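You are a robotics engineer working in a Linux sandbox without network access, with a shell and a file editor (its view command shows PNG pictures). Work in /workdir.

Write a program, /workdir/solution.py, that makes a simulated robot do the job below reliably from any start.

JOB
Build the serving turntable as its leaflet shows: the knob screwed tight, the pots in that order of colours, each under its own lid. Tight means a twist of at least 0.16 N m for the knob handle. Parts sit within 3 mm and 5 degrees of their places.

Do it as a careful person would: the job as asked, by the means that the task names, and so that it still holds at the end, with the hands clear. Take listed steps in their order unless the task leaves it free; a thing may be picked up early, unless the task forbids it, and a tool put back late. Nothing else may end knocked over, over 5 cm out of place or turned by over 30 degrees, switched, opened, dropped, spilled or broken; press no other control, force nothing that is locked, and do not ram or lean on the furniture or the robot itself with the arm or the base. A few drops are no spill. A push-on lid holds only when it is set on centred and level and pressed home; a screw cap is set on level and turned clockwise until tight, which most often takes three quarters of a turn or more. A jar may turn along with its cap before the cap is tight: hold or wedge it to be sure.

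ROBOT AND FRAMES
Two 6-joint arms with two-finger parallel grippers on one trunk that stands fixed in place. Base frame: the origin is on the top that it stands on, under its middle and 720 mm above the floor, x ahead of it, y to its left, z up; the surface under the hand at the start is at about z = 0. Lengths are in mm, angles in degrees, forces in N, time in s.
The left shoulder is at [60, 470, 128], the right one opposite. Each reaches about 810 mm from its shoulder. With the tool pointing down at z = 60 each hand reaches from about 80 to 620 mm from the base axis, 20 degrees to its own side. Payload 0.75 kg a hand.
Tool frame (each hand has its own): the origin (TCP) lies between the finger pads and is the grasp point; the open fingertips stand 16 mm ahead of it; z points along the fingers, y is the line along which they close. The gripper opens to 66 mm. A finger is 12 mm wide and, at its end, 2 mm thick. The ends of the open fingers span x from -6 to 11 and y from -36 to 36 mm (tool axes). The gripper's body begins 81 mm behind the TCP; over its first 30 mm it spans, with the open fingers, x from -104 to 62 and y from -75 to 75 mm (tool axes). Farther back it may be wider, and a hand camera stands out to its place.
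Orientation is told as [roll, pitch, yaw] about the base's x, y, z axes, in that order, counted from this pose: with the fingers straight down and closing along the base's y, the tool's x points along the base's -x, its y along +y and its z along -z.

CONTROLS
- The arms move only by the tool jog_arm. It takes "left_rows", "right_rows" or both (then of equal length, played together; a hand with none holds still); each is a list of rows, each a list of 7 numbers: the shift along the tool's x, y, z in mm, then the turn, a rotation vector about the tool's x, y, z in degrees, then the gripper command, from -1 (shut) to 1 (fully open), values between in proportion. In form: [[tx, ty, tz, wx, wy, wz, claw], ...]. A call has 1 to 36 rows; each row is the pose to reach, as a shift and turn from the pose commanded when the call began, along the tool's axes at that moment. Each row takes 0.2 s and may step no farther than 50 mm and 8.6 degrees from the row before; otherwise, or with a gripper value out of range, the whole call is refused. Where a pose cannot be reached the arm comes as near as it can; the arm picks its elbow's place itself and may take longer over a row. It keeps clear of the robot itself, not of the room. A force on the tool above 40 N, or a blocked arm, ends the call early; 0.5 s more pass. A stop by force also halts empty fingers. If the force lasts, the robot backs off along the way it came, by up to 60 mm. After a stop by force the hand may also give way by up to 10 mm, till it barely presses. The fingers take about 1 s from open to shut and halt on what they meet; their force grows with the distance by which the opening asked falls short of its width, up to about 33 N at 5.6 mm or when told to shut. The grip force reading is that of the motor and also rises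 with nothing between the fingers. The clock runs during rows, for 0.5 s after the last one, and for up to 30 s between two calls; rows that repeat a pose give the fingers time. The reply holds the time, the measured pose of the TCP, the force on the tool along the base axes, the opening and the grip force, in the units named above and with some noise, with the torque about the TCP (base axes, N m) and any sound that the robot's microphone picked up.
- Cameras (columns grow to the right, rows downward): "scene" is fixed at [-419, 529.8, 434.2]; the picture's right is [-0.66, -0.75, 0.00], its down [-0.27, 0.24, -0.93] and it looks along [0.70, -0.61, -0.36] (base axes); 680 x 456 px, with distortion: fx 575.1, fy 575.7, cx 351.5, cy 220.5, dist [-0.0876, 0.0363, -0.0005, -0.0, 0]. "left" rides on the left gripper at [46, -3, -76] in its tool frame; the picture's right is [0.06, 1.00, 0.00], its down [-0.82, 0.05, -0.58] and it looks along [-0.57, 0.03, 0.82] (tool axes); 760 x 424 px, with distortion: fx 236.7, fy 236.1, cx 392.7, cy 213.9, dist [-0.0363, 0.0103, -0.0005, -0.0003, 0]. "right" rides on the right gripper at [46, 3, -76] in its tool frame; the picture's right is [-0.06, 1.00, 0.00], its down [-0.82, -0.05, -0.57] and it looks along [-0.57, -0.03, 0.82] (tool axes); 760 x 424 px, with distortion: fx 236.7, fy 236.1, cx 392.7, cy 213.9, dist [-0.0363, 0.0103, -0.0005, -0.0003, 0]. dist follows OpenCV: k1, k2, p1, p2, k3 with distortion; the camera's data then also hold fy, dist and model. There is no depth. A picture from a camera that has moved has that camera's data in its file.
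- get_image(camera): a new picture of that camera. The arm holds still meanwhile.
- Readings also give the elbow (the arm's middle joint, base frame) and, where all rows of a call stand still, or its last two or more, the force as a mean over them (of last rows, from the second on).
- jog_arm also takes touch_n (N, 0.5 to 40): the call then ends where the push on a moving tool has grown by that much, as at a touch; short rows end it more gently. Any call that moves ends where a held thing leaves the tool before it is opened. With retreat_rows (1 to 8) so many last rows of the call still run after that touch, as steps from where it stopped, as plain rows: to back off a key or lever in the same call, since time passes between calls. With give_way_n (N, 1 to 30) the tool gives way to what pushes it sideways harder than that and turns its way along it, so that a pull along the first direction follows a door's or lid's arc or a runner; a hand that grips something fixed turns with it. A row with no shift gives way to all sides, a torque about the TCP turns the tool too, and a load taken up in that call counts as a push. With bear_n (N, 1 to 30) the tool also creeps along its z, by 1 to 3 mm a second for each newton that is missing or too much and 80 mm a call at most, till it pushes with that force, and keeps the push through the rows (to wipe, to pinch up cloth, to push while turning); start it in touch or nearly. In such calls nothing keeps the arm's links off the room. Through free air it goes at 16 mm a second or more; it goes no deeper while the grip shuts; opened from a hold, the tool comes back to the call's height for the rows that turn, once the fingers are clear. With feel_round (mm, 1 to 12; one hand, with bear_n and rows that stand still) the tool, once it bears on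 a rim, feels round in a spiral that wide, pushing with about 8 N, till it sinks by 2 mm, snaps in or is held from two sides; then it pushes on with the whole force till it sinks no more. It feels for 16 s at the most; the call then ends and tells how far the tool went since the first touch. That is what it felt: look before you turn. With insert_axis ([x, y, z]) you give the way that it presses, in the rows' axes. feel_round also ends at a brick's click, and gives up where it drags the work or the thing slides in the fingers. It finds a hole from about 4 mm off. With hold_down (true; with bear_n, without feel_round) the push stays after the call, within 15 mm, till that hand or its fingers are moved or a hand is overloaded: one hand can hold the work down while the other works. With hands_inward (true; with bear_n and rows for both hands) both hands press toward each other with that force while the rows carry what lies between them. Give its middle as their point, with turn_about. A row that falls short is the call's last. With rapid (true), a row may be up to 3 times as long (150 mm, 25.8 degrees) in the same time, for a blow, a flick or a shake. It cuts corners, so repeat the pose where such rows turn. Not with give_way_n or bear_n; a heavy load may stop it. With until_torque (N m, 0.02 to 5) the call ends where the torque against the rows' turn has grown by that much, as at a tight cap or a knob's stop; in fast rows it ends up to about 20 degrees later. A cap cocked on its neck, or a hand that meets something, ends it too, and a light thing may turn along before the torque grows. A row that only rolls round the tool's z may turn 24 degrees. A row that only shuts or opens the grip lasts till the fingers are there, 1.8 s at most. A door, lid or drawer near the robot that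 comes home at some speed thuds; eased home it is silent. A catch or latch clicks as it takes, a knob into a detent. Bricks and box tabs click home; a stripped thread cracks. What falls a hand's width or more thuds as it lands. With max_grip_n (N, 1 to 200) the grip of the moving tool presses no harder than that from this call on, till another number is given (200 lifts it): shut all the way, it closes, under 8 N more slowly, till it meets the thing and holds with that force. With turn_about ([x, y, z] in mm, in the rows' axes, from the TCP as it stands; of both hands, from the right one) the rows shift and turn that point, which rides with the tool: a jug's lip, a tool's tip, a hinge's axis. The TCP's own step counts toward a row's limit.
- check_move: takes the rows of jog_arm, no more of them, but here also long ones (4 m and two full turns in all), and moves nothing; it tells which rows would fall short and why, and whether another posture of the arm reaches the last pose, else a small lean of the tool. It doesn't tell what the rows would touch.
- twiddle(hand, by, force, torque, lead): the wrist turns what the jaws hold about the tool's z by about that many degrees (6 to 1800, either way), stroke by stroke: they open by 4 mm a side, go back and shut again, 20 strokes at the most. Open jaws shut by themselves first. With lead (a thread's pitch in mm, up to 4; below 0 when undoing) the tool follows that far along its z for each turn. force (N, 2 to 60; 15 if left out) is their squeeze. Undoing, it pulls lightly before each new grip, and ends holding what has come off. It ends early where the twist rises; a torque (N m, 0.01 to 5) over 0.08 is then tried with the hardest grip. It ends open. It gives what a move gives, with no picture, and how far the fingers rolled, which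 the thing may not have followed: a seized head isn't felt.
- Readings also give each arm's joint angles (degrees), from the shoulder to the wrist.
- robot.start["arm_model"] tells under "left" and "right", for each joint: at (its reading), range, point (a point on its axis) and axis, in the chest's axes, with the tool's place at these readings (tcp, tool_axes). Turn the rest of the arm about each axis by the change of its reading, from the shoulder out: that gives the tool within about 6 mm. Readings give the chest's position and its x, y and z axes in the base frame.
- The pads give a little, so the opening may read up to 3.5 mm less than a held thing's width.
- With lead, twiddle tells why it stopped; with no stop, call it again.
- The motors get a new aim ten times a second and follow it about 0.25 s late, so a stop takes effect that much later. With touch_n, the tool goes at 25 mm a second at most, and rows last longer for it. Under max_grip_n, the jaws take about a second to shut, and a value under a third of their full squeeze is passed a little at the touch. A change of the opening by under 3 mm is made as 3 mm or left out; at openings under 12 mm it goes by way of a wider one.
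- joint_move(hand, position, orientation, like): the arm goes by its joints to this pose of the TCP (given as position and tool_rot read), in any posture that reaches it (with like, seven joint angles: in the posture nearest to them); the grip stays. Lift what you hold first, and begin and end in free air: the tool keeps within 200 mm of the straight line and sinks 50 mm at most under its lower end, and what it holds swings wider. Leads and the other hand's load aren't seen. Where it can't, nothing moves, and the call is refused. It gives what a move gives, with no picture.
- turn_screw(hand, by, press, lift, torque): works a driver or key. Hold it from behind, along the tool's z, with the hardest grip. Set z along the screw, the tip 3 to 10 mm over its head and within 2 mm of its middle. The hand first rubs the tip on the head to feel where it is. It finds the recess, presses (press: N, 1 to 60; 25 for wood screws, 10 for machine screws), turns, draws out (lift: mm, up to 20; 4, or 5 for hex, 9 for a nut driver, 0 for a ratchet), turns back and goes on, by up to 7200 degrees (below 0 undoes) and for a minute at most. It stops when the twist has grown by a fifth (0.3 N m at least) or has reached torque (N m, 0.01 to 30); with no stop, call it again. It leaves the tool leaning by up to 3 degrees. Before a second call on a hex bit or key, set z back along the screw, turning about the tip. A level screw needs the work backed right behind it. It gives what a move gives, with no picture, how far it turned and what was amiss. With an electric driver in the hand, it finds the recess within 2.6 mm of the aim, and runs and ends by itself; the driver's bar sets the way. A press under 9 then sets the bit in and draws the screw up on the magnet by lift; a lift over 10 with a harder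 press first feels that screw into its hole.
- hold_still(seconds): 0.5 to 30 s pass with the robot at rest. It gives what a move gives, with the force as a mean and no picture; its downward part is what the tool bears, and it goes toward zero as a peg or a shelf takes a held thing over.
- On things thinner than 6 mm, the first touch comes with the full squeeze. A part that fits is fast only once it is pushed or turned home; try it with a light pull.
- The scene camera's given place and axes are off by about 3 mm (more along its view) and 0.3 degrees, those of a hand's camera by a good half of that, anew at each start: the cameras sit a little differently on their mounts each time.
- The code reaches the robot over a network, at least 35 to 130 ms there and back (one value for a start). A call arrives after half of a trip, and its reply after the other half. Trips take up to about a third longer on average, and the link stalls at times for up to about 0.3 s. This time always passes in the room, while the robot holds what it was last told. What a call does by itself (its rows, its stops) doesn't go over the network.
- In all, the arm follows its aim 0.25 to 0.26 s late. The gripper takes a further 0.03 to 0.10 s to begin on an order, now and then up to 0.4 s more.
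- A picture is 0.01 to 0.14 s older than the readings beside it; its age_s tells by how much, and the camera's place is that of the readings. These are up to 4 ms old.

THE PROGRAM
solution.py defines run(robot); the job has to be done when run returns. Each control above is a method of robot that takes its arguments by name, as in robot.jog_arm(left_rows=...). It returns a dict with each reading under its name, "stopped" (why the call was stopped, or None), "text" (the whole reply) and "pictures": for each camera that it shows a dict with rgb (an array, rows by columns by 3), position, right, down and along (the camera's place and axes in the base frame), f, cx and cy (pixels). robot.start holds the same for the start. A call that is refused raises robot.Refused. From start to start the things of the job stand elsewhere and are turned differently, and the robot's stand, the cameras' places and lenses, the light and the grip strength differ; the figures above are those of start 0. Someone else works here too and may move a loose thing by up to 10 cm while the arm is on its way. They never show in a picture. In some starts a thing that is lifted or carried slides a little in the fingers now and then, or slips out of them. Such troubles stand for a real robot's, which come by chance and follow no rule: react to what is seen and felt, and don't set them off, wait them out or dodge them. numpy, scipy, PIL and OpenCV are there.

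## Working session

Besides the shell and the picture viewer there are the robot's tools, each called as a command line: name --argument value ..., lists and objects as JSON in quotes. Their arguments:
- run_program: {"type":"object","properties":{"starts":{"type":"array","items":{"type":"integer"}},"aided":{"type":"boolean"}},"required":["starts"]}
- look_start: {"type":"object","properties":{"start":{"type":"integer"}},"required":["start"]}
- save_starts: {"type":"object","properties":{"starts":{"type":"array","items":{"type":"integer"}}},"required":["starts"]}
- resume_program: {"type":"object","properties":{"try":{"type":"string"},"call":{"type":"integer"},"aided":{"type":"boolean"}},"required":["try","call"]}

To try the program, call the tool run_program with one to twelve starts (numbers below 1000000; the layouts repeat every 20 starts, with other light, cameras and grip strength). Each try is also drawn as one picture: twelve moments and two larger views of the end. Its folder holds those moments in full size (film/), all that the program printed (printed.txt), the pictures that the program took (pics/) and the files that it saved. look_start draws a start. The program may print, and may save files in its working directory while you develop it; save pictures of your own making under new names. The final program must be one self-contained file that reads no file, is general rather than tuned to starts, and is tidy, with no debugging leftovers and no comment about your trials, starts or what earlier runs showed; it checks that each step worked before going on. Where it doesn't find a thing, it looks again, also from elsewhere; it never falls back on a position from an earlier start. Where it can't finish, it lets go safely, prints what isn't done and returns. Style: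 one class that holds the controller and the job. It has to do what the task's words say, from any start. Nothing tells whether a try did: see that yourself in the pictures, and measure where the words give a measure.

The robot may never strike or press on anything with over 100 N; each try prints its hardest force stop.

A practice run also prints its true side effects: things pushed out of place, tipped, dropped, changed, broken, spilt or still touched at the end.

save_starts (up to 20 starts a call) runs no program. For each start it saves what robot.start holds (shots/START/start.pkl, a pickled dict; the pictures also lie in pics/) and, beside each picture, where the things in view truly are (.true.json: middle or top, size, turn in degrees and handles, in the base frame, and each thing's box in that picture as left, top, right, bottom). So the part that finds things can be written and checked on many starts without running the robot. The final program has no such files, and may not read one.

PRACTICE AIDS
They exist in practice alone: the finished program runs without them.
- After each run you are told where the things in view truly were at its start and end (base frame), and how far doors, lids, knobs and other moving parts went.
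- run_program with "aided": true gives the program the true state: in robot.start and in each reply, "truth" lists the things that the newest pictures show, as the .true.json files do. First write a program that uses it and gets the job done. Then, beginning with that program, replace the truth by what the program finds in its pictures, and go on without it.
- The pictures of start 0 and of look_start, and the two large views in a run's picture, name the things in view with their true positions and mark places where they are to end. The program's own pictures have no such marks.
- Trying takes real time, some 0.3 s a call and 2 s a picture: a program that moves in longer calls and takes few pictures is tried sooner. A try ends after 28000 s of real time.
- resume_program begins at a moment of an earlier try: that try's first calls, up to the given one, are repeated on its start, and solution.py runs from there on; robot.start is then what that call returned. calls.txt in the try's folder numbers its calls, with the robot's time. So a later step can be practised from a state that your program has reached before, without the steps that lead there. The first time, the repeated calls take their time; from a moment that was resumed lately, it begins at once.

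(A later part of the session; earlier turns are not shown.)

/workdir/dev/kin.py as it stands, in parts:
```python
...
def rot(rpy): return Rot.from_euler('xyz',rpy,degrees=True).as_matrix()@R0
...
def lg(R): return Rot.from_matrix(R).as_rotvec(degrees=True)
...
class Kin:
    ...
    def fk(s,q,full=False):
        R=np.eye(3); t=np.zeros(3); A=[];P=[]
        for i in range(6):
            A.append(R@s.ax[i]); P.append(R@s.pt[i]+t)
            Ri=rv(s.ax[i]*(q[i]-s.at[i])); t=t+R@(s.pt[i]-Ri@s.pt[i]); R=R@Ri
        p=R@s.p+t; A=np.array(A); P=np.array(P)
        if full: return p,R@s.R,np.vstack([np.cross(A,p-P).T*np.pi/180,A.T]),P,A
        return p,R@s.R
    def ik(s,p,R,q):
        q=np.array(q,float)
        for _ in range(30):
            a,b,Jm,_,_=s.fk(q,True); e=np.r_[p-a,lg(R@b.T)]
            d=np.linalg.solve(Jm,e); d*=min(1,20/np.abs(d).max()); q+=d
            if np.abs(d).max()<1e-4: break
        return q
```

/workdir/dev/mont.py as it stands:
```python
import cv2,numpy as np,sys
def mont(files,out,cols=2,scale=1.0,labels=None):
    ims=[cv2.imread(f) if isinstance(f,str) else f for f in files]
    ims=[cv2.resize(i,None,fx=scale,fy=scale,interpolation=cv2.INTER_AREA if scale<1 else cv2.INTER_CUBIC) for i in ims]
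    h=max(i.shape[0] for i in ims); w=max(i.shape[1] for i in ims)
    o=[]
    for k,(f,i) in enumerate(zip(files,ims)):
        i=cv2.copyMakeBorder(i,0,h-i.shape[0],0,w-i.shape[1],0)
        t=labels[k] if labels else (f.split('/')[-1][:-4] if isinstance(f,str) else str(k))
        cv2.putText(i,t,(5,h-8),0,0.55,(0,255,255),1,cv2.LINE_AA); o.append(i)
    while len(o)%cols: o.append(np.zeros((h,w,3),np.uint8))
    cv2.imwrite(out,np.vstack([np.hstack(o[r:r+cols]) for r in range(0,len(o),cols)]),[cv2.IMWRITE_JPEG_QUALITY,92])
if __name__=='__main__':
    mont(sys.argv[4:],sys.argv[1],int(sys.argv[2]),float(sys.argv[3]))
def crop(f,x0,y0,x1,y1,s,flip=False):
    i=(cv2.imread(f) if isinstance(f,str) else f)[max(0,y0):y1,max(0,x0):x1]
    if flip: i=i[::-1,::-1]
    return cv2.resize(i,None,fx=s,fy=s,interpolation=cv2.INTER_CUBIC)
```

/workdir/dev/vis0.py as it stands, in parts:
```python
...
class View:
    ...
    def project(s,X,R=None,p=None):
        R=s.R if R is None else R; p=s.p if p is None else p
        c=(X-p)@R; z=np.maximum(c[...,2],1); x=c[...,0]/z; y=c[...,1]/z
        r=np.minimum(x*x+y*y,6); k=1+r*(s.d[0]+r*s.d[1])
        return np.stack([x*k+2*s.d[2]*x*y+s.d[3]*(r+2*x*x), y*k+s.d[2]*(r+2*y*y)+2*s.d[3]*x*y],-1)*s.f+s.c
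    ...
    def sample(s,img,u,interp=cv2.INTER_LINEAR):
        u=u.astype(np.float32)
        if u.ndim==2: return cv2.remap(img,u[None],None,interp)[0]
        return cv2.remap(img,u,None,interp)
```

```bash
cd /workdir; cat > dev/errfit.py <<'E'
import sys; sys.path.insert(0,'/workdir/dev')
from vis0 import *
np.set_printoptions(precision=2,suppress=True,linewidth=200)
MOUNT={'left':np.array([46,-3,-76.]),'right':np.array([46,3,-76.])}
def load(f,h):
    st,out,objs=pickle.load(open(f,'rb')); k=Kin(st,h); O=[o for o in out if o['h']==h]
    p=st and None
    for o in O:
        Rt=rot(o['read'][h+'_tool_rot']); o['Rm']=Rt.T@o['R0']; o['pm']=Rt.T@(o['p0']-o['read'][h+'_position'])
    Rm=Rot.from_matrix([o['Rm'] for o in O]).mean().as_matrix(); pm=np.median([o['pm'] for o in O],0)
    for o in O:
        o['Rt0']=o['R0']@Rm.T; o['pt0']=o['p0']-o['Rt0']@pm; o['Rt']=o['R']@Rm.T; o['pt']=o['p']-o['Rt']@pm
        o['q']=k.ik(o['pt0'],o['Rt0'],o['q']); _,_,o['J'],o['P'],o['A']=k.fk(o['q'],True)
        o['e']=np.r_[o['pt']-o['pt0'],lg(o['Rt']@o['Rt0'].T)]
        o['dqt']=k.ik(o['pt'],o['Rt'],o['q'])-o['q']
    return k,O
if __name__=='__main__':
  for s,h in ((0,'right'),(5,'right'),(5,'left')):
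    k,O=load(f'/workdir/dev/poses_005_{s}.pkl',h)
    print(s,h)
    for o in O[:14]: print(o['q'].round(0),np.sign(o['dq']).astype(int),'e',o['e'],'dq',o['dqt'])
E
python3 dev/errfit.py
```

```text
0 right
[34. -6. 97. -0. 89.  2.] [ 1 -1  1 -1 -1 -1] e [-4.97 -1.21  2.62  3.07  2.27 -4.46] dq [-2.05 -0.86  0.51  3.81  0.49  2.37]
[49. 20. 77. -0. 83. 90.] [ 1  1 -1  0 -1  1] e [-3.93  0.    3.67  2.22  2.77 -4.87] dq [-1.19 -0.59  0.26  3.58  0.41  3.24]
[53. 30. 63. -0. 87. 11.] [ 1  1 -1  0  1 -1] e [-3.47 -4.55  3.77  2.18  2.92 -4.65] dq [-1.46 -1.44  1.74  3.65 -0.31  2.98]
[ 52. -13. 119.  -0.  74.  10.] [-1 -1  1 -1 -1 -1] e [-5.92 -2.28  3.14  2.13  2.98 -5.35] dq [-2.02 -1.13  0.52  3.81  0.78  2.32]
[53. 39. 42. -1. 99. 45.] [-1  1 -1 -1  1 -1] e [-3.14 -3.48  4.22  2.16  2.99 -3.9 ] dq [-1.35 -1.4   1.75  3.73 -0.29  3.14]
[37. -0. 92. -0. 89. -8.] [-1 -1  1  1 -1 -1] e [-4.63 -1.95  2.71  2.9   2.34 -4.55] dq [-1.94 -0.91  0.63  3.76  0.38  2.52]
[54. 26. 59. -0. 95. 31.] [ 1  1 -1 -1  1  1] e [-4.11 -3.54  3.92  2.08  3.04 -4.15] dq [-1.39 -1.19  1.23  3.7   0.05  3.06]
[60. 26. 65. -0. 89. 62.] [ 1  1  1 -1 -1  1] e [-4.24 -2.73  3.84  1.8   3.25 -4.49] dq [-1.26 -1.05  1.01  3.7   0.08  3.18]
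[46. -2. 95. -0. 88.  4.] [-1 -1  1  0 -1 -1] e [-5.24 -2.31  3.1   2.52  2.7  -4.58] dq [-1.82 -1.03  0.64  3.72  0.42  2.63]
[57. 11. 81. -1. 88. 30.] [ 1  1 -1  0 -1  1] e [-5.11 -3.45  3.67  2.03  3.11 -4.52] dq [-1.49 -1.19  0.99  3.72  0.2   2.9 ]
[47. 21. 72. -1. 87. 28.] [-1  1 -1 -1 -1 -1] e [-4.44 -2.75  3.5   2.46  2.71 -4.62] dq [-1.43 -1.11  1.09  3.68  0.05  3.01]
[ 28.  -5. 106.  -0.  80.  16.] [-1 -1  1  1 -1 -1] e [-4.92  0.28  2.38  3.18  1.82 -5.16] dq [-1.83 -0.84  0.55  3.76  0.39  2.62]
[47. 20. 78. -0. 82. 49.] [ 1  1 -1  1  1  1] e [-4.43 -1.76  3.5   2.43  2.79 -4.91] dq [-1.39 -0.96  0.86  3.75  0.15  3.01]
[ 51.  38.  39.  -0. 104.  92.] [ 1  1 -1 -1  1  1] e [-2.65 -0.95  3.83  2.1   2.8  -3.64] dq [-1.19 -0.49  0.18  3.61  0.42  3.3 ]
5 right
[ 43. -19. 119.  -0.  80.  14.] [ 1 -1  1 -1 -1 -1] e [ 1.02  4.59 -2.18  1.58 -1.84 -1.84] dq [ 0.72 -0.79  1.14 -0.18 -2.75  2.62]
[ 65.  42.  27.  -1. 111. 104.] [ 1  1 -1 -1  1  1] e [-3.29  4.33 -0.37  1.86 -1.2  -1.97] dq [ 0.66 -2.9   5.48 -0.35 -4.73  2.59]
[ 65.  48.  17.  -1. 115.  94.] [ 0  1 -1  0  1 -1] e [-3.06  4.83 -0.31  1.92 -1.17 -2.03] dq [ 0.64 -4.66  9.08 -0.32 -6.61  2.66]
[ 60.  40.  33.  -1. 107.  72.] [-1  1 -1  1  1 -1] e [-2.51  4.68 -1.23  1.91 -1.49 -1.98] dq [ 0.64 -2.53  4.86 -0.39 -4.68  2.59]
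[ 67.  34.  37.  -1. 110. 135.] [-1  1 -1  1  1 -1] e [-4.32  4.15 -0.73  1.8  -1.13 -1.98] dq [ 0.8  -2.05  3.77 -0.4  -3.76  2.74]
[ 62.  46.  15.  -1. 119. 132.] [-1  1 -1  1  1 -1] e [-3.32  5.21 -0.5   1.65 -1.21 -2.08] dq [ 0.73 -4.84  9.5  -0.35 -6.65  2.77]
[ 65.  47.  13.  -1. 120.  97.] [-1  1 -1  1  1 -1] e [-2.29  5.27  0.23  1.87 -1.17 -2.05] dq [ 0.6  -5.07  9.86 -0.29 -6.94  2.61]
[ 64.  34.  46.  -1. 101. 137.] [-1 -1  1 -1 -1  1] e [-4.    4.28 -0.82  1.66 -1.24 -1.92] dq [ 0.75 -1.55  2.81 -0.34 -3.24  2.69]
[ 67.  23.  56.  -1. 101. 155.] [-1  1 -1  1  1 -1] e [-4.12  4.1  -0.72  1.78 -0.94 -1.89] dq [ 0.75 -1.24  2.11 -0.21 -2.83  2.66]
[ 77.  25.  60.  -1.  95. 160.] [ 1  1  1 -1 -1  1] e [-5.99  4.88 -0.86  1.88 -0.7  -1.87] dq [ 0.96 -0.84  1.53 -0.33 -2.62  2.86]
[ 84. -17. 107.  -1.  91. 126.] [ 1 -1  1  0 -1 -1] e [-4.25  4.97 -1.1   2.08 -0.55 -1.86] dq [ 1.29 -0.5   0.67 -0.39 -2.22  3.19]
[63. 17. 64. -1. 99. 68.] [-1  1 -1  1  1 -1] e [-2.14  4.64 -0.94  2.   -1.39 -1.91] dq [ 0.69 -1.21  2.01 -0.37 -3.17  2.6 ]
[ 71.  25.  58.  -1.  98. 132.] [-1  1 -1  1  1 -1] e [-4.6   4.14 -0.83  1.92 -1.08 -1.91] dq [ 0.87 -1.28  2.22 -0.43 -3.05  2.79]
[ 69.   7.  78.  -1.  95. 159.] [-1  1 -1  1  1  1] e [-4.55  4.45 -1.15  1.76 -0.95 -1.89] dq [ 0.99 -0.88  1.39 -0.3  -2.44  2.91]
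5 left
[ 57. -11. 116.  -0.  76.  34.] [ 1 -1  1 -1 -1 -1] e [-2.2  -5.79  2.49 -1.1   0.25 -2.13] dq [ 0.43  0.06 -0.55  0.83 -0.3  -1.91]
[ 56.  27.  60.   0.  94. 102.] [-1 -1  1  1 -1  1] e [-0.87 -2.63  1.24 -0.87  0.21 -2.46] dq [ 0.   -0.08 -0.12  0.62 -0.4  -2.42]
[ 62.  37.  36.  -0. 107.  68.] [ 1  1 -1 -1  1  1] e [-1.84 -2.89  0.83 -0.95  0.17 -2.66] dq [ 0.09 -0.29  0.36  0.66 -0.82 -2.38]
[ 59.  48.  16.  -0. 115.  59.] [-1  1 -1 -1  1  1] e [-0.66 -4.55  6.15 -1.74 -0.42 -2.74] dq [ 0.08  1.73 -4.7   0.7   1.27 -2.33]
[59. 18. 70. -0. 93. 54.] [-1 -1  1 -1 -1 -1] e [-1.96 -4.26  1.25 -1.06  0.12 -2.43] dq [ 0.22 -0.05 -0.17  0.61 -0.62 -2.18]
[ 36. -19. 118.   0.  81.  64.] [-1 -1  1  1 -1  1] e [-0.01 -3.63  2.51 -0.98 -0.18 -2.26] dq [ 0.12 -0.13 -0.37  0.69 -0.21 -2.25]
[ 62.  50.  16.  -0. 112.  91.] [ 1  1 -1 -1  1  1] e [-0.65 -3.48  3.99 -1.31 -0.2  -2.73] dq [ 0.04  0.39 -1.58  0.58 -0.05 -2.46]
[ 65. -18. 114.  -0.  84.  87.] [-1 -1  1  1 -1  1] e [-2.49 -4.75  2.6  -0.84  0.32 -2.28] dq [ 0.42  0.16 -0.63  0.67 -0.15 -1.92]
[61.  8. 91. -0. 81. 99.] [-1  1 -1 -1 -1  1] e [-1.2  -3.7   1.64 -0.89  0.28 -2.27] dq [ 0.06  0.04 -0.36  0.71 -0.31 -2.32]
[ 46. -26. 123.   0.  82.  63.] [-1 -1  1  1  1  1] e [-1.46 -4.36  2.82 -0.96 -0.1  -2.27] dq [ 0.49 -0.17 -0.41  0.63 -0.17 -1.86]
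[ 65.  30.  51.  -0.  99. 103.] [ 1  1 -1  0  1  1] e [-1.54 -2.78  1.02 -0.77  0.24 -2.51] dq [ 0.07 -0.   -0.19  0.58 -0.39 -2.35]
```

```bash
cd /workdir; cat > dev/errfit2.py <<'E'
from errfit import *
def cols(o,sets):
    C=[];N=[];S=[]
    def add(n,c,s): C.append(c);N.append(n);S.append(s)
    Jm=o['J']; R=o['Rt0']; z=np.zeros(3)
    if 'joint' in sets:
        for i in range(6): add(f'j{i+1}',Jm[:,i],2)
    if 'rot' in sets:
        for i in (3,4,5): add(f'r{i+1}',np.r_[z,Jm[3:,i]],3)
    if 'mount' in sets:
        for i in range(3): add('m'+'xyz'[i],np.r_[R[:,i],z],2)
        for i in range(2): add('mr'+'xyz'[i],np.r_[z,R[:,i]],.3)
    if 'world' in sets:
        for i in range(3): add('w'+'xyz'[i],np.r_[np.eye(3)[i],z],3)
        for i in range(2): add('wr'+'xyz'[i],np.r_[np.cross(np.eye(3)[i],o['pt0']-o['P'][1])*np.pi/180,np.eye(3)[i]],.3)
    if 'sag' in sets:
        for i in (1,2): add(f's{i+1}',Jm[:,i]*np.linalg.norm((o['P'][4]-o['P'][i])[:2])/400,1)
    if 'lash' in sets:
        for i in (0,1,2,4,5): add(f'b{i+1}',Jm[:,i]*np.sign(o['dq'][i]),.5)
    if 'len' in sets:
        for i,(a,b) in enumerate(((1,2),(2,4))): d=o['P'][b]-o['P'][a]; add(f'l{i}',np.r_[d/np.linalg.norm(d),z],2)
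    return np.array(C).T,N,np.array(S)
W=np.array([1/.5]*3+[1/.1]*3)
if __name__=='__main__':
 for s,h in ((0,'right'),(5,'right'),(5,'left'),(0,'left')):
  k,O=load(f'/workdir/dev/poses_005_{s}.pkl',h)
  print(s,h,len(O))
  for sets in (['joint'],['joint','mount'],['joint','rot','mount'],['joint','rot','mount','sag'],['joint','rot','mount','sag','lash'],['joint','rot','mount','sag','lash','world','len']):
    A=np.vstack([cols(o,sets)[0]*W[:,None] for o in O]); _,N,S=cols(O[0],sets); b=np.concatenate([o['e']*W for o in O]); w=np.ones(len(b))
    for _ in range(8):
        x=np.linalg.lstsq(np.vstack([A*w[:,None],np.diag(1/S)]),np.r_[b*w,np.zeros(len(S))],rcond=None)[0]; r=b-A@x; w=1/np.sqrt(1+(r/2)**2)
    r=r.reshape(-1,6)/W
    print('  ',len(sets),np.median(np.abs(r),0)*1.48,' '.join(f'{n}={v:.2f}' for n,v in zip(N,x)) if len(sets) in(2,3,5) else '')
E
cd dev; python3 errfit2.py
```

```text
0 right 22
   1 [0.79 1.83 0.74 0.06 0.06 0.04] 
   2 [0.6  0.56 0.3  0.04 0.06 0.04] j1=-1.51 j2=-0.28 j3=0.14 j4=3.63 j5=0.32 j6=2.92 mx=2.95 my=-1.24 mz=-2.22 mrx=-0.11 mry=-0.04
   3 [0.41 0.24 0.29 0.03 0.05 0.04] j1=-0.97 j2=-0.28 j3=0.11 j4=2.36 j5=0.55 j6=1.07 r4=1.31 r5=-0.19 r6=2.39 mx=2.60 my=-0.50 mz=-2.01 mrx=-0.08 mry=-0.06
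   4 [0.41 0.24 0.3  0.03 0.05 0.04] 
   5 [0.4  0.26 0.3  0.03 0.05 0.04] j1=-0.97 j2=-0.30 j3=0.17 j4=2.35 j5=0.54 j6=1.07 r4=1.32 r5=-0.21 r6=2.39 mx=2.58 my=-0.43 mz=-2.15 mrx=-0.09 mry=-0.06 s2=0.03 s3=-0.04 b1=0.01 b2=-0.01 b3=-0.01 b5=0.01 b6=0.01
   7 [0.17 0.16 0.15 0.03 0.06 0.02] 
5 right 15
   1 [1.14 2.87 1.05 0.12 0.08 0.02] 
   2 [0.65 0.44 0.43 0.03 0.06 0.06] j1=0.67 j2=-0.54 j3=0.13 j4=-0.08 j5=-1.70 j6=2.62 mx=-1.21 my=-1.73 mz=4.51 mrx=-0.10 mry=-0.22
   3 [0.24 0.43 0.13 0.05 0.05 0.06] j1=0.30 j2=-0.19 j3=0.33 j4=0.84 j5=-1.44 j6=0.69 r4=-0.94 r5=-0.86 r6=1.55 mx=-0.84 my=-1.22 mz=0.62 mrx=-0.06 mry=-0.22
   4 [0.25 0.41 0.13 0.04 0.06 0.06] 
   5 [0.32 0.35 0.12 0.05 0.06 0.06] j1=0.32 j2=-0.11 j3=0.48 j4=0.80 j5=-1.45 j6=0.70 r4=-0.89 r5=-0.90 r6=1.57 mx=-0.85 my=-1.24 mz=0.39 mrx=-0.06 mry=-0.23 s2=-0.04 s3=-0.20 b1=0.02 b2=-0.00 b3=0.01 b5=0.01 b6=-0.01
   7 [0.31 0.21 0.25 0.04 0.07 0.02] 
5 left 11
   1 [1.33 0.68 0.93 0.13 0.08 0.05] 
   2 [0.58 1.18 0.82 0.04 0.06 0.02] j1=-0.05 j2=0.08 j3=-0.04 j4=0.89 j5=-0.58 j6=-2.43 mx=0.39 my=-0.48 mz=-2.29 mrx=0.11 mry=-0.29
   3 [0.44 1.02 0.33 0.05 0.1  0.02] j1=-0.20 j2=0.27 j3=-0.17 j4=1.57 j5=-0.17 j6=-0.80 r4=-0.73 r5=-0.57 r6=-1.79 mx=-0.96 my=-0.96 mz=-2.74 mrx=0.03 mry=-0.22
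   4 [0.37 1.03 0.31 0.05 0.08 0.02] 
   5 [0.35 0.96 0.32 0.04 0.1  0.03] j1=-0.19 j2=0.47 j3=-1.52 j4=1.62 j5=-0.05 j6=-0.79 r4=-0.78 r5=-0.72 r6=-1.78 mx=-1.20 my=-0.99 mz=-2.97 mrx=0.03 mry=-0.23 s2=-0.10 s3=1.70 b1=0.01 b2=0.03 b3=0.04 b5=-0.01 b6=-0.01
   7 [0.38 0.39 0.28 0.06 0.12 0.03] 
0 left 10
   1 [0.78 2.61 1.02 0.2  0.07 0.08] 
   2 [0.59 2.33 0.59 0.12 0.06 0.03] j1=-0.01 j2=0.58 j3=-1.40 j4=-1.05 j5=3.14 j6=-0.58 mx=-2.15 my=1.60 mz=2.34 mrx=0.20 mry=0.25
   3 [0.37 1.78 0.53 0.14 0.07 0.03] j1=0.56 j2=0.17 j3=-0.57 j4=-2.46 j5=1.93 j6=-0.01 r4=1.43 r5=0.81 r6=-0.01 mx=-1.60 my=0.91 mz=1.65 mrx=0.19 mry=0.23
   4 [0.39 1.84 0.57 0.14 0.05 0.03] 
   5 [0.38 1.5  0.5  0.14 0.05 0.04] j1=0.62 j2=0.19 j3=-0.04 j4=-2.65 j5=1.77 j6=0.01 r4=1.62 r5=0.92 r6=0.03 mx=-1.42 my=0.80 mz=1.45 mrx=0.19 mry=0.23 s2=-0.04 s3=-0.59 b1=-0.03 b2=0.03 b3=0.01 b5=-0.00 b6=-0.01
   7 [0.52 0.39 0.2  0.05 0.02 0.04] 
```

```bash
cd /workdir; cat > solution.py <<'E'
import sys; sys.path.insert(0,'/workdir/dev')
from kin import *
import pickle
W=np.array([.2,1.05,.62,.45,.3,.2])
def run(robot):
    S=robot.start; K={h:Kin(S,h) for h in('left','right')}; q={};qc={}; log=[]
    def read(r):
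        for h in K: q[h]=K[h].ik(np.array(r[h+'_position']),rot(r[h+'_tool_rot']),np.array(r[h+'_joint angles'])[J])
    read(S); qc={h:q[h].copy() for h in K}
    def send(Q,tag,claw=1):
        a={}
        for h,path in Q.items():
            P,R=K[h].fk(qc[h]); a[h+'_rows']=[]
            for x in path:
                p,r=K[h].fk(x); a[h+'_rows'].append([*(R.T@(p-P)),*lg(R.T@r),claw])
            qc[h]=np.array(path[-1])
        r=robot.jog_arm(**a); read(r)
        if r['stopped'] or 'reach' in r['text']: print(r['text'][-400:])
        log.append(dict(tag=tag,q=dict(q),qc=dict(qc),F={h:np.r_[r[h+'_contact_force'],r[h+'_ft_torque']] for h in K},t=r['clock']))
    def goto(T,n=14):
        send({h:[qc[h]+(K[h].ik(np.array(p,float),rot([0,0,0]),q[h])-qc[h])*(i+1)/n for i in range(n)] for h,p in T.items()},'go')
    for T in ({'left':[300,150,150],'right':[300,-150,150]},{'left':[250,330,120],'right':[250,-350,120]}):
        goto(T)
        for sg in (1,-1):
            send({h:[qc[h]+sg*3*(i+1)/3*np.array([1,1,-1,1,1,1]) for i in range(3)] for h in K},'rev')
            for i in range(14): send({h:[qc[h]+sg*.05*np.array([1,1,-1,1,1,1])] for h in K},'tiny')
            for d in (.3,.3,.3,.6,.6,.6): send({h:[qc[h]+sg*d*np.array([1,1,-1,1,1,1])] for h in K},'mid')
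            for d in (.6,.6,.6): send({h:[qc[h]+sg*d*(i+1)/5*np.array([1,1,-1,1,1,1]) for i in range(5)] for h in K},'slow')
    pickle.dump(log,open('log.pkl','wb'))
E
```

```text
(no output)
```

run_program --starts '[1,22]'

```text
start 1: the program ran to its end; ended at 97 s after 98 calls; force stops 0; side effects: none; picture: runs/006_start1/film.png
truly, at the start (base frame, mm): turntable base middle [343.0, -9.0, 50.0], turned -100.0 degrees; steel ball middle [153.0, 276.0, 21.0], turned -84.0 degrees; steel ball middle [159.0, 225.0, 21.0], turned -84.0 degrees; steel ball middle [164.0, 173.0, 21.0], turned -84.0 degrees; steel ball middle [170.0, 121.0, 21.0], turned -84.0 degrees; steel ball middle [176.0, 70.0, 21.0], turned -84.0 degrees; platter middle [358.0, 283.0, 22.0], turned -97.0 degrees; relish pot middle [410.0, -177.0, 21.0], turned -81.0 degrees; pot lid middle [153.0, -366.0, 16.0], turned -86.0 degrees; relish pot middle [536.0, -142.0, 21.0], turned -73.0 degrees; pot lid middle [154.0, -120.0, 16.0], turned -97.0 degrees; relish pot middle [323.0, -178.0, 21.0], turned -81.0 degrees; pot lid middle [375.0, -346.0, 16.0], turned -98.0 degrees; relish pot middle [504.0, -266.0, 21.0], turned -91.0 degrees; pot lid middle [177.0, -230.0, 16.0], turned -60.0 degrees; relish pot middle [421.0, -255.0, 21.0], turned -95.0 degrees
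truly, at the end (base frame, mm): turntable base middle [343.0, -9.0, 50.0], turned -100.0 degrees; steel ball middle [153.0, 276.0, 21.0], turned -84.0 degrees; steel ball middle [159.0, 225.0, 21.0], turned -84.0 degrees; steel ball middle [164.0, 173.0, 21.0], turned -84.0 degrees; steel ball middle [170.0, 121.0, 21.0], turned -84.0 degrees; steel ball middle [176.0, 70.0, 21.0], turned -84.0 degrees; platter middle [358.0, 283.0, 22.0], turned -97.0 degrees; relish pot middle [410.0, -177.0, 21.0], turned -81.0 degrees; pot lid middle [153.0, -366.0, 16.0], turned -86.0 degrees; relish pot middle [536.0, -142.0, 21.0], turned -73.0 degrees; pot lid middle [154.0, -120.0, 16.0], turned -97.0 degrees; relish pot middle [323.0, -178.0, 21.0], turned -81.0 degrees; pot lid middle [375.0, -346.0, 16.0], turned -98.0 degrees; relish pot middle [504.0, -266.0, 21.0], turned -91.0 degrees; pot lid middle [177.0, -230.0, 16.0], turned -60.0 degrees; relish pot middle [421.0, -255.0, 21.0], turned -95.0 degrees

start 22: the program ran to its end; ended at 91 s after 98 calls; force stops 0; side effects: none; picture: runs/006_start22/film.png
truly, at the start (base frame, mm): turntable base middle [317.0, -62.0, 50.0], turned -90.0 degrees; steel ball middle [166.0, 349.0, 21.0], turned -88.0 degrees; steel ball middle [168.0, 297.0, 21.0], turned -88.0 degrees; steel ball middle [169.0, 245.0, 21.0], turned -88.0 degrees; steel ball middle [170.0, 193.0, 21.0], turned -88.0 degrees; steel ball middle [172.0, 141.0, 21.0], turned -88.0 degrees; platter middle [346.0, 252.0, 22.0], turned -78.0 degrees; relish pot middle [403.0, -227.0, 21.0], turned -107.0 degrees; relish pot middle [508.0, -231.0, 21.0], turned -89.0 degrees; relish pot middle [296.0, -218.0, 21.0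], turned -83.0 degrees; pot lid middle [348.0, -412.0, 16.0], turned -113.0 degrees; relish pot middle [522.0, -345.0, 21.0], turned -78.0 degrees; pot lid middle [219.0, -350.0, 16.0], turned -104.0 degrees; relish pot middle [405.0, -327.0, 21.0], turned -86.0 degrees; pot lid middle [307.0, -317.0, 16.0], turned -93.0 degrees; knob handle middle [425.0, -445.0, 27.0], turned -93.0 degrees
truly, at the end (base frame, mm): turntable base middle [317.0, -62.0, 50.0], turned -90.0 degrees; steel ball middle [166.0, 349.0, 21.0], turned -88.0 degrees; platter middle [346.0, 252.0, 22.0], turned -78.0 degrees; relish pot middle [403.0, -227.0, 21.0], turned -107.0 degrees; relish pot middle [508.0, -231.0, 21.0], turned -89.0 degrees; relish pot middle [296.0, -218.0, 21.0], turned -83.0 degrees; pot lid middle [348.0, -412.0, 16.0], turned -113.0 degrees; relish pot middle [522.0, -345.0, 21.0], turned -78.0 degrees; pot lid middle [219.0, -350.0, 16.0], turned -104.0 degrees; relish pot middle [405.0, -327.0, 21.0], turned -86.0 degrees; pot lid middle [307.0, -317.0, 16.0], turned -93.0 degrees; knob handle middle [425.0, -445.0, 27.0], turned -93.0 degrees; ball block middle [170.0, 219.0, 8.0], turned -88.0 degrees; rosette middle [340.0, 480.0, 8.0], turned -90.0 degrees; rosette middle [400.0, 480.0, 8.0], turned -90.0 degrees; ceiling beam middle [320.0, 541.0, 15.0], turned 0.0 degrees
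```

```bash
cd /workdir; python3 - <<'E'
import pickle,numpy as np
import cv2
np.set_printoptions(precision=2,suppress=True,linewidth=220)
im=np.full((6*170,1800,3),255,np.uint8)
for si,s in enumerate((1,22)):
  log=pickle.load(open(f'runs/006_start{s}/log.pkl','rb'))
  for h,col in (('left',(255,0,0)),('right',(0,0,255))):
    E=np.array([d['qc'][h]-d['q'][h] for d in log]); Q=np.array([d['q'][h] for d in log]); T=[d['tag'] for d in log]
    for j in range(6):
        sc=[100,50,70,100,100,100][j]
        p=np.c_[si*900+10+np.arange(len(E))*9,j*170+85-(E[:,j]-np.median(E[:,j]))*sc].astype(np.int32)
        cv2.polylines(im,[p],False,col,1,cv2.LINE_AA)
        for u,t in zip(p,T): cv2.circle(im,tuple(u.tolist()),2,{'go':(0,0,0),'rev':(0,160,0),'tiny':col,'mid':(0,160,255),'slow':(200,0,200)}[t],-1)
    for k in (0,49):
        a=E[k+1:k+25]; b=E[k+25:k+49]
        print(s,h,'half band tiny',np.abs(a[1:15].mean(0)-b[1:15].mean(0))/2,'mid',np.abs(a[15:21].mean(0)-b[15:21].mean(0))/2,'sd mid',(a[15:].std(0)+b[15:].std(0))/2)
    if si==0 and h=='right': print(np.diff(Q[1:16],axis=0).T)
cv2.imwrite('view/a.png',im)
E
```

```text
1 left half band tiny [0.1  1.12 0.5  0.09 0.38 0.21] mid [0.12 1.05 0.55 0.2  0.37 0.09] sd mid [0.1  0.14 0.17 0.15 0.15 0.13]
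1 left half band tiny [0.09 0.82 0.51 0.13 0.23 0.16] mid [0.13 0.83 0.6  0.22 0.4  0.23] sd mid [0.17 0.13 0.13 0.12 0.14 0.19]
1 right half band tiny [0.17 0.98 0.17 0.2  0.16 0.08] mid [0.24 1.   0.46 0.19 0.35 0.26] sd mid [0.06 0.1  0.17 0.13 0.17 0.12]
1 right half band tiny [0.1  0.75 0.4  0.1  0.28 0.12] mid [0.23 0.8  0.43 0.19 0.26 0.24] sd mid [0.16 0.1  0.11 0.13 0.12 0.18]
[[ 0.15  0.   -0.01  0.06 -0.01  0.08  0.09  0.14 -0.04  0.01  0.11  0.03  0.05  0.07]
 [ 0.04  0.    0.1   0.21  0.01  0.   -0.02  0.01  0.29  0.02  0.09 -0.    0.1  -0.02]
 [-0.05  0.   -0.07 -0.32 -0.01  0.04  0.01 -0.02 -0.4  -0.02  0.05 -0.02 -0.05  0.03]
 [ 0.14  0.    0.22 -0.08 -0.    0.    0.    0.01  0.4   0.   -0.05  0.06  0.03  0.  ]
 [-0.02  0.    0.    0.05  0.   -0.04  0.01 -0.    0.6   0.01 -0.06 -0.07  0.09 -0.01]
 [ 0.02  0.   -0.05  0.08 -0.01  0.08  0.09  0.14 -0.01  0.01  0.11  0.03  0.04  0.07]]
22 left half band tiny [0.08 0.97 0.4  0.16 0.22 0.19] mid [0.12 1.03 0.5  0.22 0.19 0.18] sd mid [0.08 0.09 0.14 0.13 0.13 0.17]
22 left half band tiny [0.16 0.72 0.48 0.12 0.22 0.31] mid [0.22 0.79 0.61 0.18 0.34 0.32] sd mid [0.1  0.12 0.1  0.13 0.1  0.17]
22 right half band tiny [0.09 1.05 0.47 0.14 0.23 0.08] mid [0.19 1.08 0.54 0.22 0.32 0.26] sd mid [0.07 0.12 0.15 0.13 0.14 0.16]
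22 right half band tiny [0.05 0.75 0.54 0.24 0.22 0.08] mid [0.08 0.87 0.69 0.25 0.39 0.13] sd mid [0.07 0.11 0.11 0.13 0.14 0.13]
```

View /workdir/view/a.png

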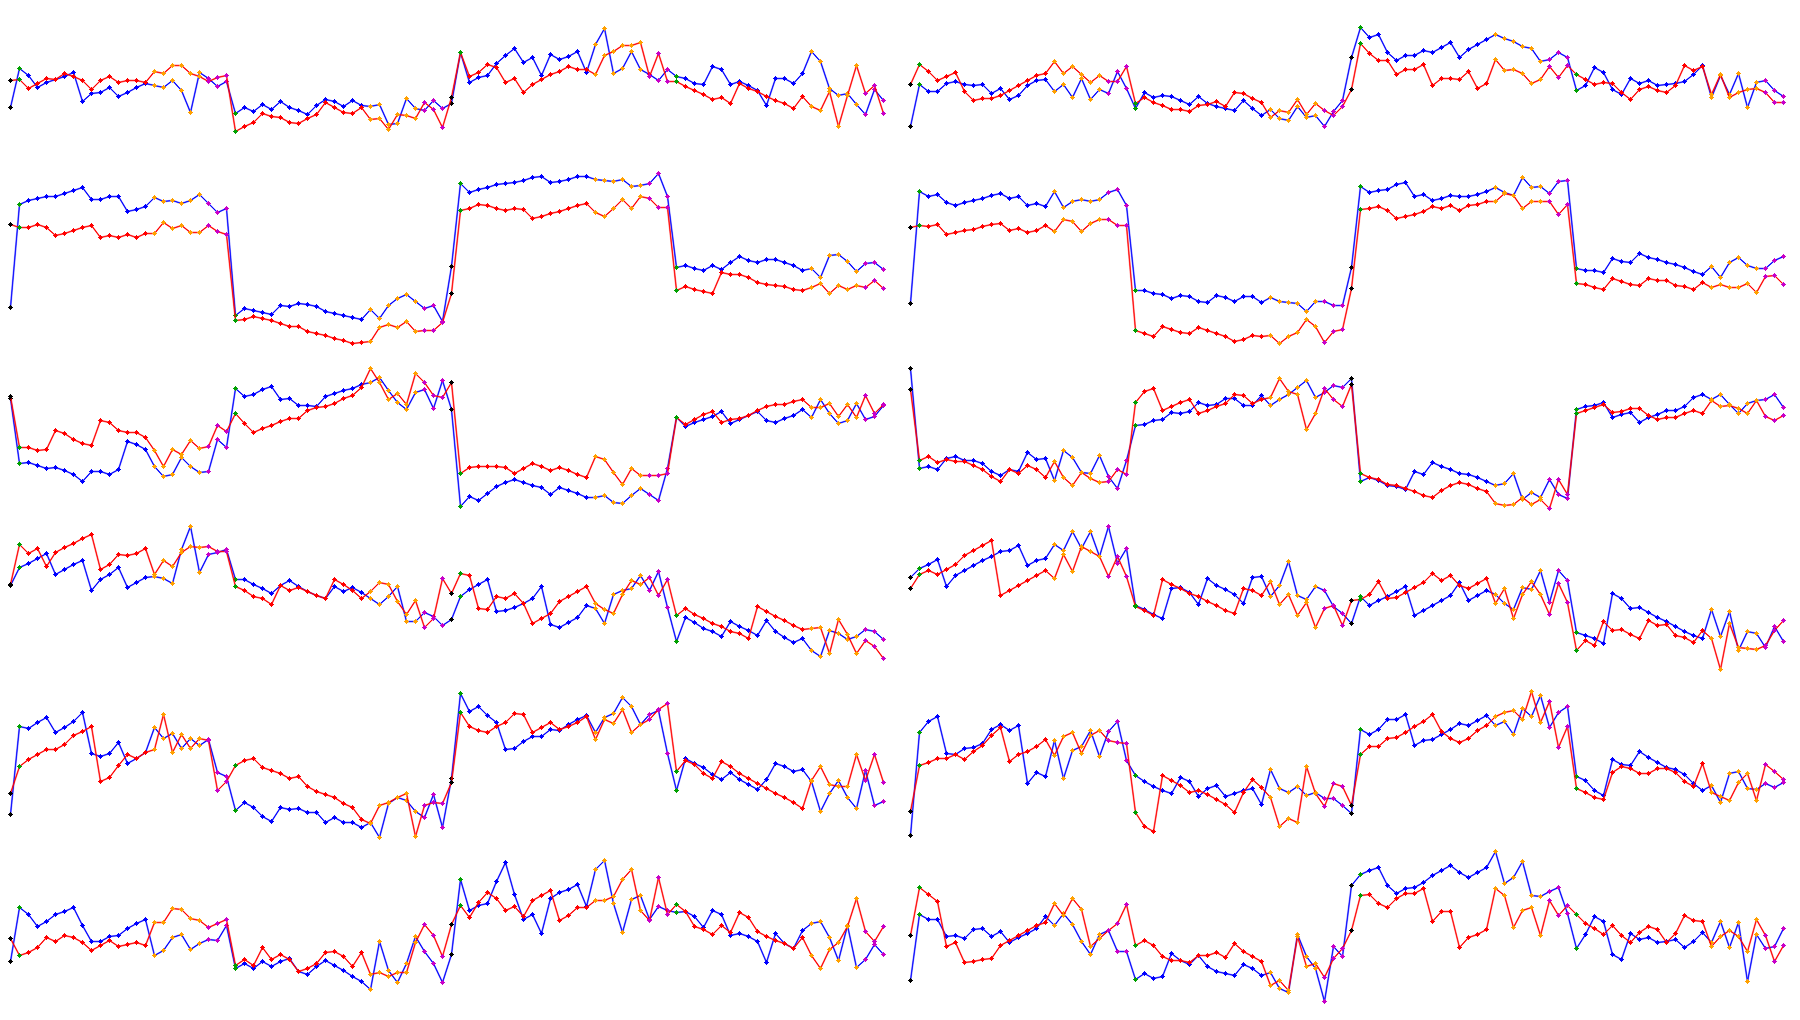

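```bash
cd /workdir/dev; python3 - <<'E'
from errfit2 import *
for s,h in ((0,'right'),(5,'right'),(5,'left'),(0,'left')):
  k,O=load(f'/workdir/dev/poses_005_{s}.pkl',h)
  for sets in (['joint','mount','world'],['joint','mount','world','len'],['joint','rot','mount','world']):
    A=np.vstack([cols(o,sets)[0]*W[:,None] for o in O]); _,N,S=cols(O[0],sets); S=np.array([8 if n in('wx','wy','wz') else v for n,v in zip(N,S)]); b=np.concatenate([o['e']*W for o in O]); w=np.ones(len(b))
    for _ in range(8):
        x=np.linalg.lstsq(np.vstack([A*w[:,None],np.diag(1/S)]),np.r_[b*w,np.zeros(len(S))],rcond=None)[0]; r=b-A@x; w=1/np.sqrt(1+(r/2)**2)
    r=r.reshape(-1,6)/W
    print(s,h[0],np.median(np.abs(r),0)*1.48,' '.join(f'{n}={v:.1f}' for n,v in zip(N,x)))
E
cd ..; python3 - <<'E'
import sys; sys.path.insert(0,'dev')
from mont import *
P='runs/004_start0/pics/'
def g(f,x0,y0,x1,y1,s):
    i=crop(f,x0,y0,x1,y1,s); i=(255*(i/255.)**.6).astype(np.uint8)
    st=10 if s>4 else 50
    for x in range(-(-x0//st)*st,x1,st): cv2.line(i,(int((x-x0+.5)*s),0),(int((x-x0+.5)*s),8),(0,0,255)); cv2.putText(i,str(x),(int((x-x0+.5)*s),20),0,.4,(0,0,255))
    for y in range(-(-y0//st)*st,y1,st): cv2.line(i,(0,int((y-y0+.5)*s)),(8,int((y-y0+.5)*s)),(0,0,255)); cv2.putText(i,str(y),(10,int((y-y0+.5)*s)+4),0,.4,(0,0,255))
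    return i
a=np.hstack([g(P+'021_left.png',270,150,350,220,7),g(P+'021_left.png',455,150,535,220,7),g(P+'009_left.png',360,150,440,220,7)])
cv2.imwrite('view/a.png',a)
E
```

```text
0 r [0.15 0.17 0.19 0.03 0.06 0.02] j1=-1.0 j2=-0.1 j3=0.2 j4=3.5 j5=0.2 j6=3.4 mx=2.8 my=-0.1 mz=-0.2 mrx=-0.1 mry=-0.1 wx=2.0 wy=-3.0 wz=2.5 wrx=0.2 wry=0.1
0 r [0.17 0.16 0.18 0.04 0.06 0.02] j1=-1.0 j2=-0.1 j3=0.2 j4=3.5 j5=0.3 j6=3.4 mx=2.8 my=-0.1 mz=-0.2 mrx=-0.1 mry=-0.1 wx=1.8 wy=-3.2 wz=2.5 wrx=0.2 wry=0.1 l0=0.0 l1=0.2
0 r [0.14 0.13 0.17 0.04 0.05 0.02] j1=-1.0 j2=-0.2 j3=0.2 j4=3.2 j5=0.2 j6=1.1 r4=0.3 r5=0.1 r6=2.4 mx=2.7 my=-0.1 mz=-0.2 mrx=-0.1 mry=-0.1 wx=1.3 wy=-2.8 wz=2.4 wrx=0.2 wry=0.1
5 r [0.39 0.43 0.21 0.05 0.06 0.03] j1=0.3 j2=-0.2 j3=0.2 j4=-0.3 j5=-2.1 j6=2.2 mx=-1.5 my=-0.8 mz=0.3 mrx=-0.1 mry=-0.3 wx=-5.7 wy=-0.4 wz=-1.5 wrx=0.1 wry=0.2
5 r [0.36 0.26 0.27 0.05 0.07 0.02] j1=0.3 j2=-0.1 j3=0.4 j4=-0.3 j5=-2.5 j6=2.2 mx=-1.4 my=-0.8 mz=-0.0 mrx=-0.1 mry=-0.3 wx=-5.7 wy=-0.4 wz=1.4 wrx=0.1 wry=0.2 l0=-1.2 l1=-0.1
5 r [0.35 0.43 0.21 0.05 0.07 0.02] j1=0.2 j2=-0.2 j3=0.2 j4=-0.1 j5=-2.1 j6=0.7 r4=-0.2 r5=-0.0 r6=1.5 mx=-1.4 my=-0.8 mz=0.3 mrx=-0.1 mry=-0.3 wx=-5.2 wy=-0.5 wz=-1.5 wrx=0.1 wry=0.2
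5 l [0.42 0.53 0.21 0.05 0.11 0.02] j1=-0.3 j2=0.4 j3=-0.2 j4=0.9 j5=-0.8 j6=-2.7 mx=-1.6 my=-1.1 mz=0.2 mrx=0.0 mry=-0.2 wx=-4.3 wy=0.2 wz=3.2 wrx=-0.0 wry=-0.0
5 l [0.47 0.54 0.2  0.05 0.11 0.02] j1=-0.3 j2=0.4 j3=-0.1 j4=0.8 j5=-0.9 j6=-2.7 mx=-1.5 my=-1.1 mz=0.1 mrx=0.0 mry=-0.2 wx=-4.4 wy=0.3 wz=4.2 wrx=-0.0 wry=-0.0 l0=-0.4 l1=0.2
5 l [0.43 0.5  0.22 0.04 0.1  0.02] j1=-0.3 j2=0.3 j3=-0.2 j4=0.9 j5=-1.0 j6=-0.8 r4=-0.1 r5=0.2 r6=-1.9 mx=-1.6 my=-1.1 mz=0.2 mrx=0.0 mry=-0.2 wx=-4.5 wy=0.7 wz=3.1 wrx=-0.0 wry=-0.0
0 l [0.59 0.26 0.4  0.05 0.02 0.03] j1=0.5 j2=-0.4 j3=-1.0 j4=-1.1 j5=3.4 j6=-0.1 mx=0.2 my=-2.1 mz=0.7 mrx=0.1 mry=0.0 wx=8.6 wy=1.3 wz=-4.3 wrx=0.2 wry=0.4
0 l [0.56 0.28 0.37 0.05 0.02 0.03] j1=0.5 j2=-0.4 j3=-1.1 j4=-1.1 j5=3.5 j6=-0.1 mx=0.3 my=-2.2 mz=0.7 mrx=0.1 mry=0.0 wx=8.7 wy=1.0 wz=-5.2 wrx=0.2 wry=0.4 l0=0.4 l1=-0.4
0 l [0.5  0.28 0.44 0.05 0.02 0.03] j1=0.4 j2=-0.3 j3=-1.0 j4=-0.7 j5=3.5 j6=-0.1 r4=-0.4 r5=-0.1 r6=-0.1 mx=0.2 my=-2.3 mz=0.6 mrx=0.1 mry=0.0 wx=9.1 wy=1.5 wz=-4.1 wrx=0.2 wry=0.4
```

View /workdir/view/a.png

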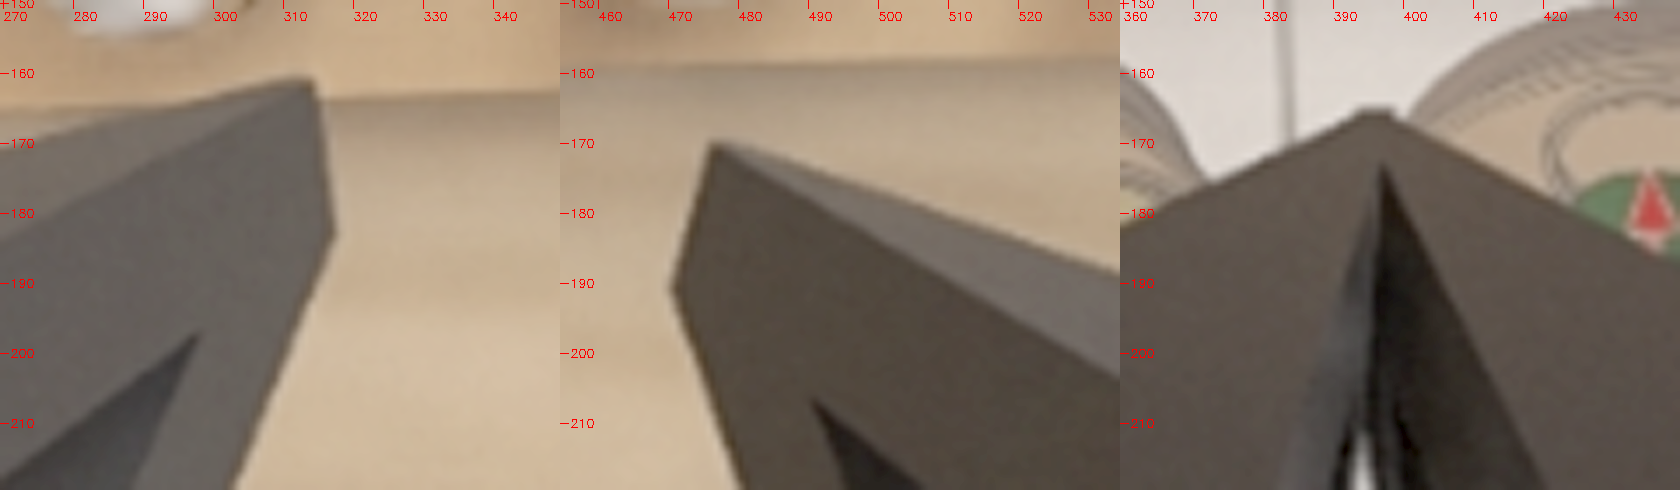

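```bash
cd /workdir/dev; cat > fing.py <<'E'
from vis0 import *
from mont import *
np.set_printoptions(precision=2,suppress=True,linewidth=200)
V=[]
for s in range(20):
    st=pickle.load(open(f'../shots/{s}/start.pkl','rb'))
    for h in('left','right'):
        v=View(st['pictures'][h]); R=rot(st[h+'_tool_rot']); v.R=R.T@v.R; v.p=R.T@(v.p-st[h+'_position']); v.g=st[h+'_grip_width']/2; v.h=h; V.append(v)
for h in('left','right'):
    P=np.array([v.p for v in V if v.h==h]); Rr=Rot.from_matrix([v.R for v in V if v.h==h]); m=Rr.mean()
    print(h,P.mean(0),P.std(0),(Rr*m.inv()).as_rotvec(degrees=True).std(0)); print(np.array2string(m.as_matrix().T,precision=4))
    for v in V:
        if v.h==h: v.p=P.mean(0); v.R=m.as_matrix()
g=np.array([6,2,17.,6,6,-4.5,-11.])
def segs(g): return np.array([[[6,g[1],16],[g[3]+3,g[2],-14]],[[g[0],0,16],[g[5],0,16]],[[g[5],0,16],[g[6],0,-14]]],float)
T=np.linspace(.15,.85,10)[:,None]
def pts(g,v,dt=0):
    S=segs(g); X=np.vstack([a+(T+dt)*(b-a) for a,b in S])+[0,v.g,0]
    return np.vstack([X,X*[1,-1,1]])
M=np.zeros((40,3))
for w in (10,8,5,3,2,2):
    O=[]
    for v,m in zip(V,M):
        u=v.project(pts(g,v),v.R,v.p+m); t=v.project(pts(g,v,.01),v.R,v.p+m)-u; t/=np.linalg.norm(t,axis=1)[:,None]; n=np.c_[t[:,1],-t[:,0]]
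        sg=np.repeat([-1,1,1,1,-1,-1],10)[:,None]*-1; n=n*sg
        s=np.arange(-w-1,w+1.01,.5); P=v.sample(v.img,u[:,None]+s[None,:,None]*n[:,None]).mean(2); P=np.exp(P); D=P[:,2:]-P[:,:-2]; s=s[1:-1]
        j=D[:,1:-1].argmax(1)+1; r=np.arange(len(j)); a,b,c=D[r,j-1],D[r,j],D[r,j+1]; d=s[j]+np.clip(.25*(a-c)/np.minimum(a-2*b+c,-1e-6),-.5,.5)
        O.append((u+d[:,None]*n,n,b>6))
    fr=[1,2,5,6]
    def f(x):
        gg=g.copy(); gg[fr]+=x[:4]; m=M+x[4:].reshape(-1,3)
        return np.concatenate([(((v.project(pts(gg,v),v.R,v.p+mm)-u)*n).sum(1))[k] for v,mm,(u,n,k) in zip(V,m,O)]+[m.ravel()*.1,m.mean(0)*30])
    r=least_squares(f,np.zeros(124),loss='soft_l1',f_scale=.5,max_nfev=8); g[fr]+=r.x[:4]; M+=r.x[4:].reshape(-1,3)
    print(w,g,np.median(np.abs(r.fun)),np.mean([o[2].mean() for o in O]))
print(M[:2],M[10:12],M.std(0),np.abs(M).max(0),M[0::2].mean(0),M[1::2].mean(0))
H=np.array([[6,0,16],[6,2,16],[-5,0,16],[-22,0,-62],[13,25,-30],[19,2,-50],[20,38,-48],[0,50,-64],[0,0,-68]],float)
log=pickle.load(open('../runs/004_start0/log.pkl','rb')); pics=[d['pic'] for d in log if d['tag']=='pic']
out=[]
for i,gw in ((8,33),(3,0)):
    v=View(pics[i]); im=(255*(v.rgb[...,::-1]/255.)**.6).astype(np.uint8).copy()
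    for sg in(1,-1):
        u=v.project((H+[0,gw,0])*[1,sg,1],V[0].R,V[0].p+M[0]); cv2.polylines(im,[cv2.convexHull(u.round().astype(np.int32))],True,(0,0,255))
        for k,p in enumerate(u): cv2.putText(im,str(k),tuple(p.astype(int).tolist()),0,.5,(255,255,0))
    out.append(im)
mont(out,'../view/a.jpg',2)
E
python3 fing.py
```

```text
left [ 47.15  -2.03 -75.38] [0.21 0.21 0.19] [0.05 0.06 0.05]
[[ 0.0596  0.9982 -0.0001]
 [-0.8168  0.0487 -0.5748]
 [-0.5738  0.0344  0.8183]]
right [ 46.1    3.17 -76.34] [0.14 0.16 0.19] [0.05 0.05 0.05]
[[-0.0599  0.9982  0.0001]
 [-0.8167 -0.049  -0.575 ]
 [-0.5739 -0.0345  0.8182]]
10 [ 6.    9.73 18.3   6.    6.   -1.23 -6.76] 0.725678183132576 0.8649999999999999
8 [ 6.   11.59 27.1   6.    6.   -1.35 -6.39] 0.2894937592329819 0.8862500000000001
5 [ 6.   11.28 32.95  6.    6.   -1.59 -6.59] 0.2239562717728832 0.8904166666666666
3 [ 6.   11.64 35.95  6.    6.   -1.36 -6.4 ] 0.22529032883560562 0.8754166666666666
2 [ 6.   12.35 36.88  6.    6.   -1.27 -6.33] 0.2094549403856132 0.8549999999999999
2 [ 6.   12.86 37.26  6.    6.   -1.2  -6.28] 0.19802663920220953 0.8670833333333334
[[ 0.71 -1.76  1.1 ]
 [ 3.27 -0.43 -1.88]] [[-1.38 -1.24 -0.08]
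 [-1.29 -1.02  1.86]] [1.47 0.9  1.89] [3.85 2.77 5.39] [-0.55 -0.48 -0.53] [ 0.52 -0.68  0.07]
```

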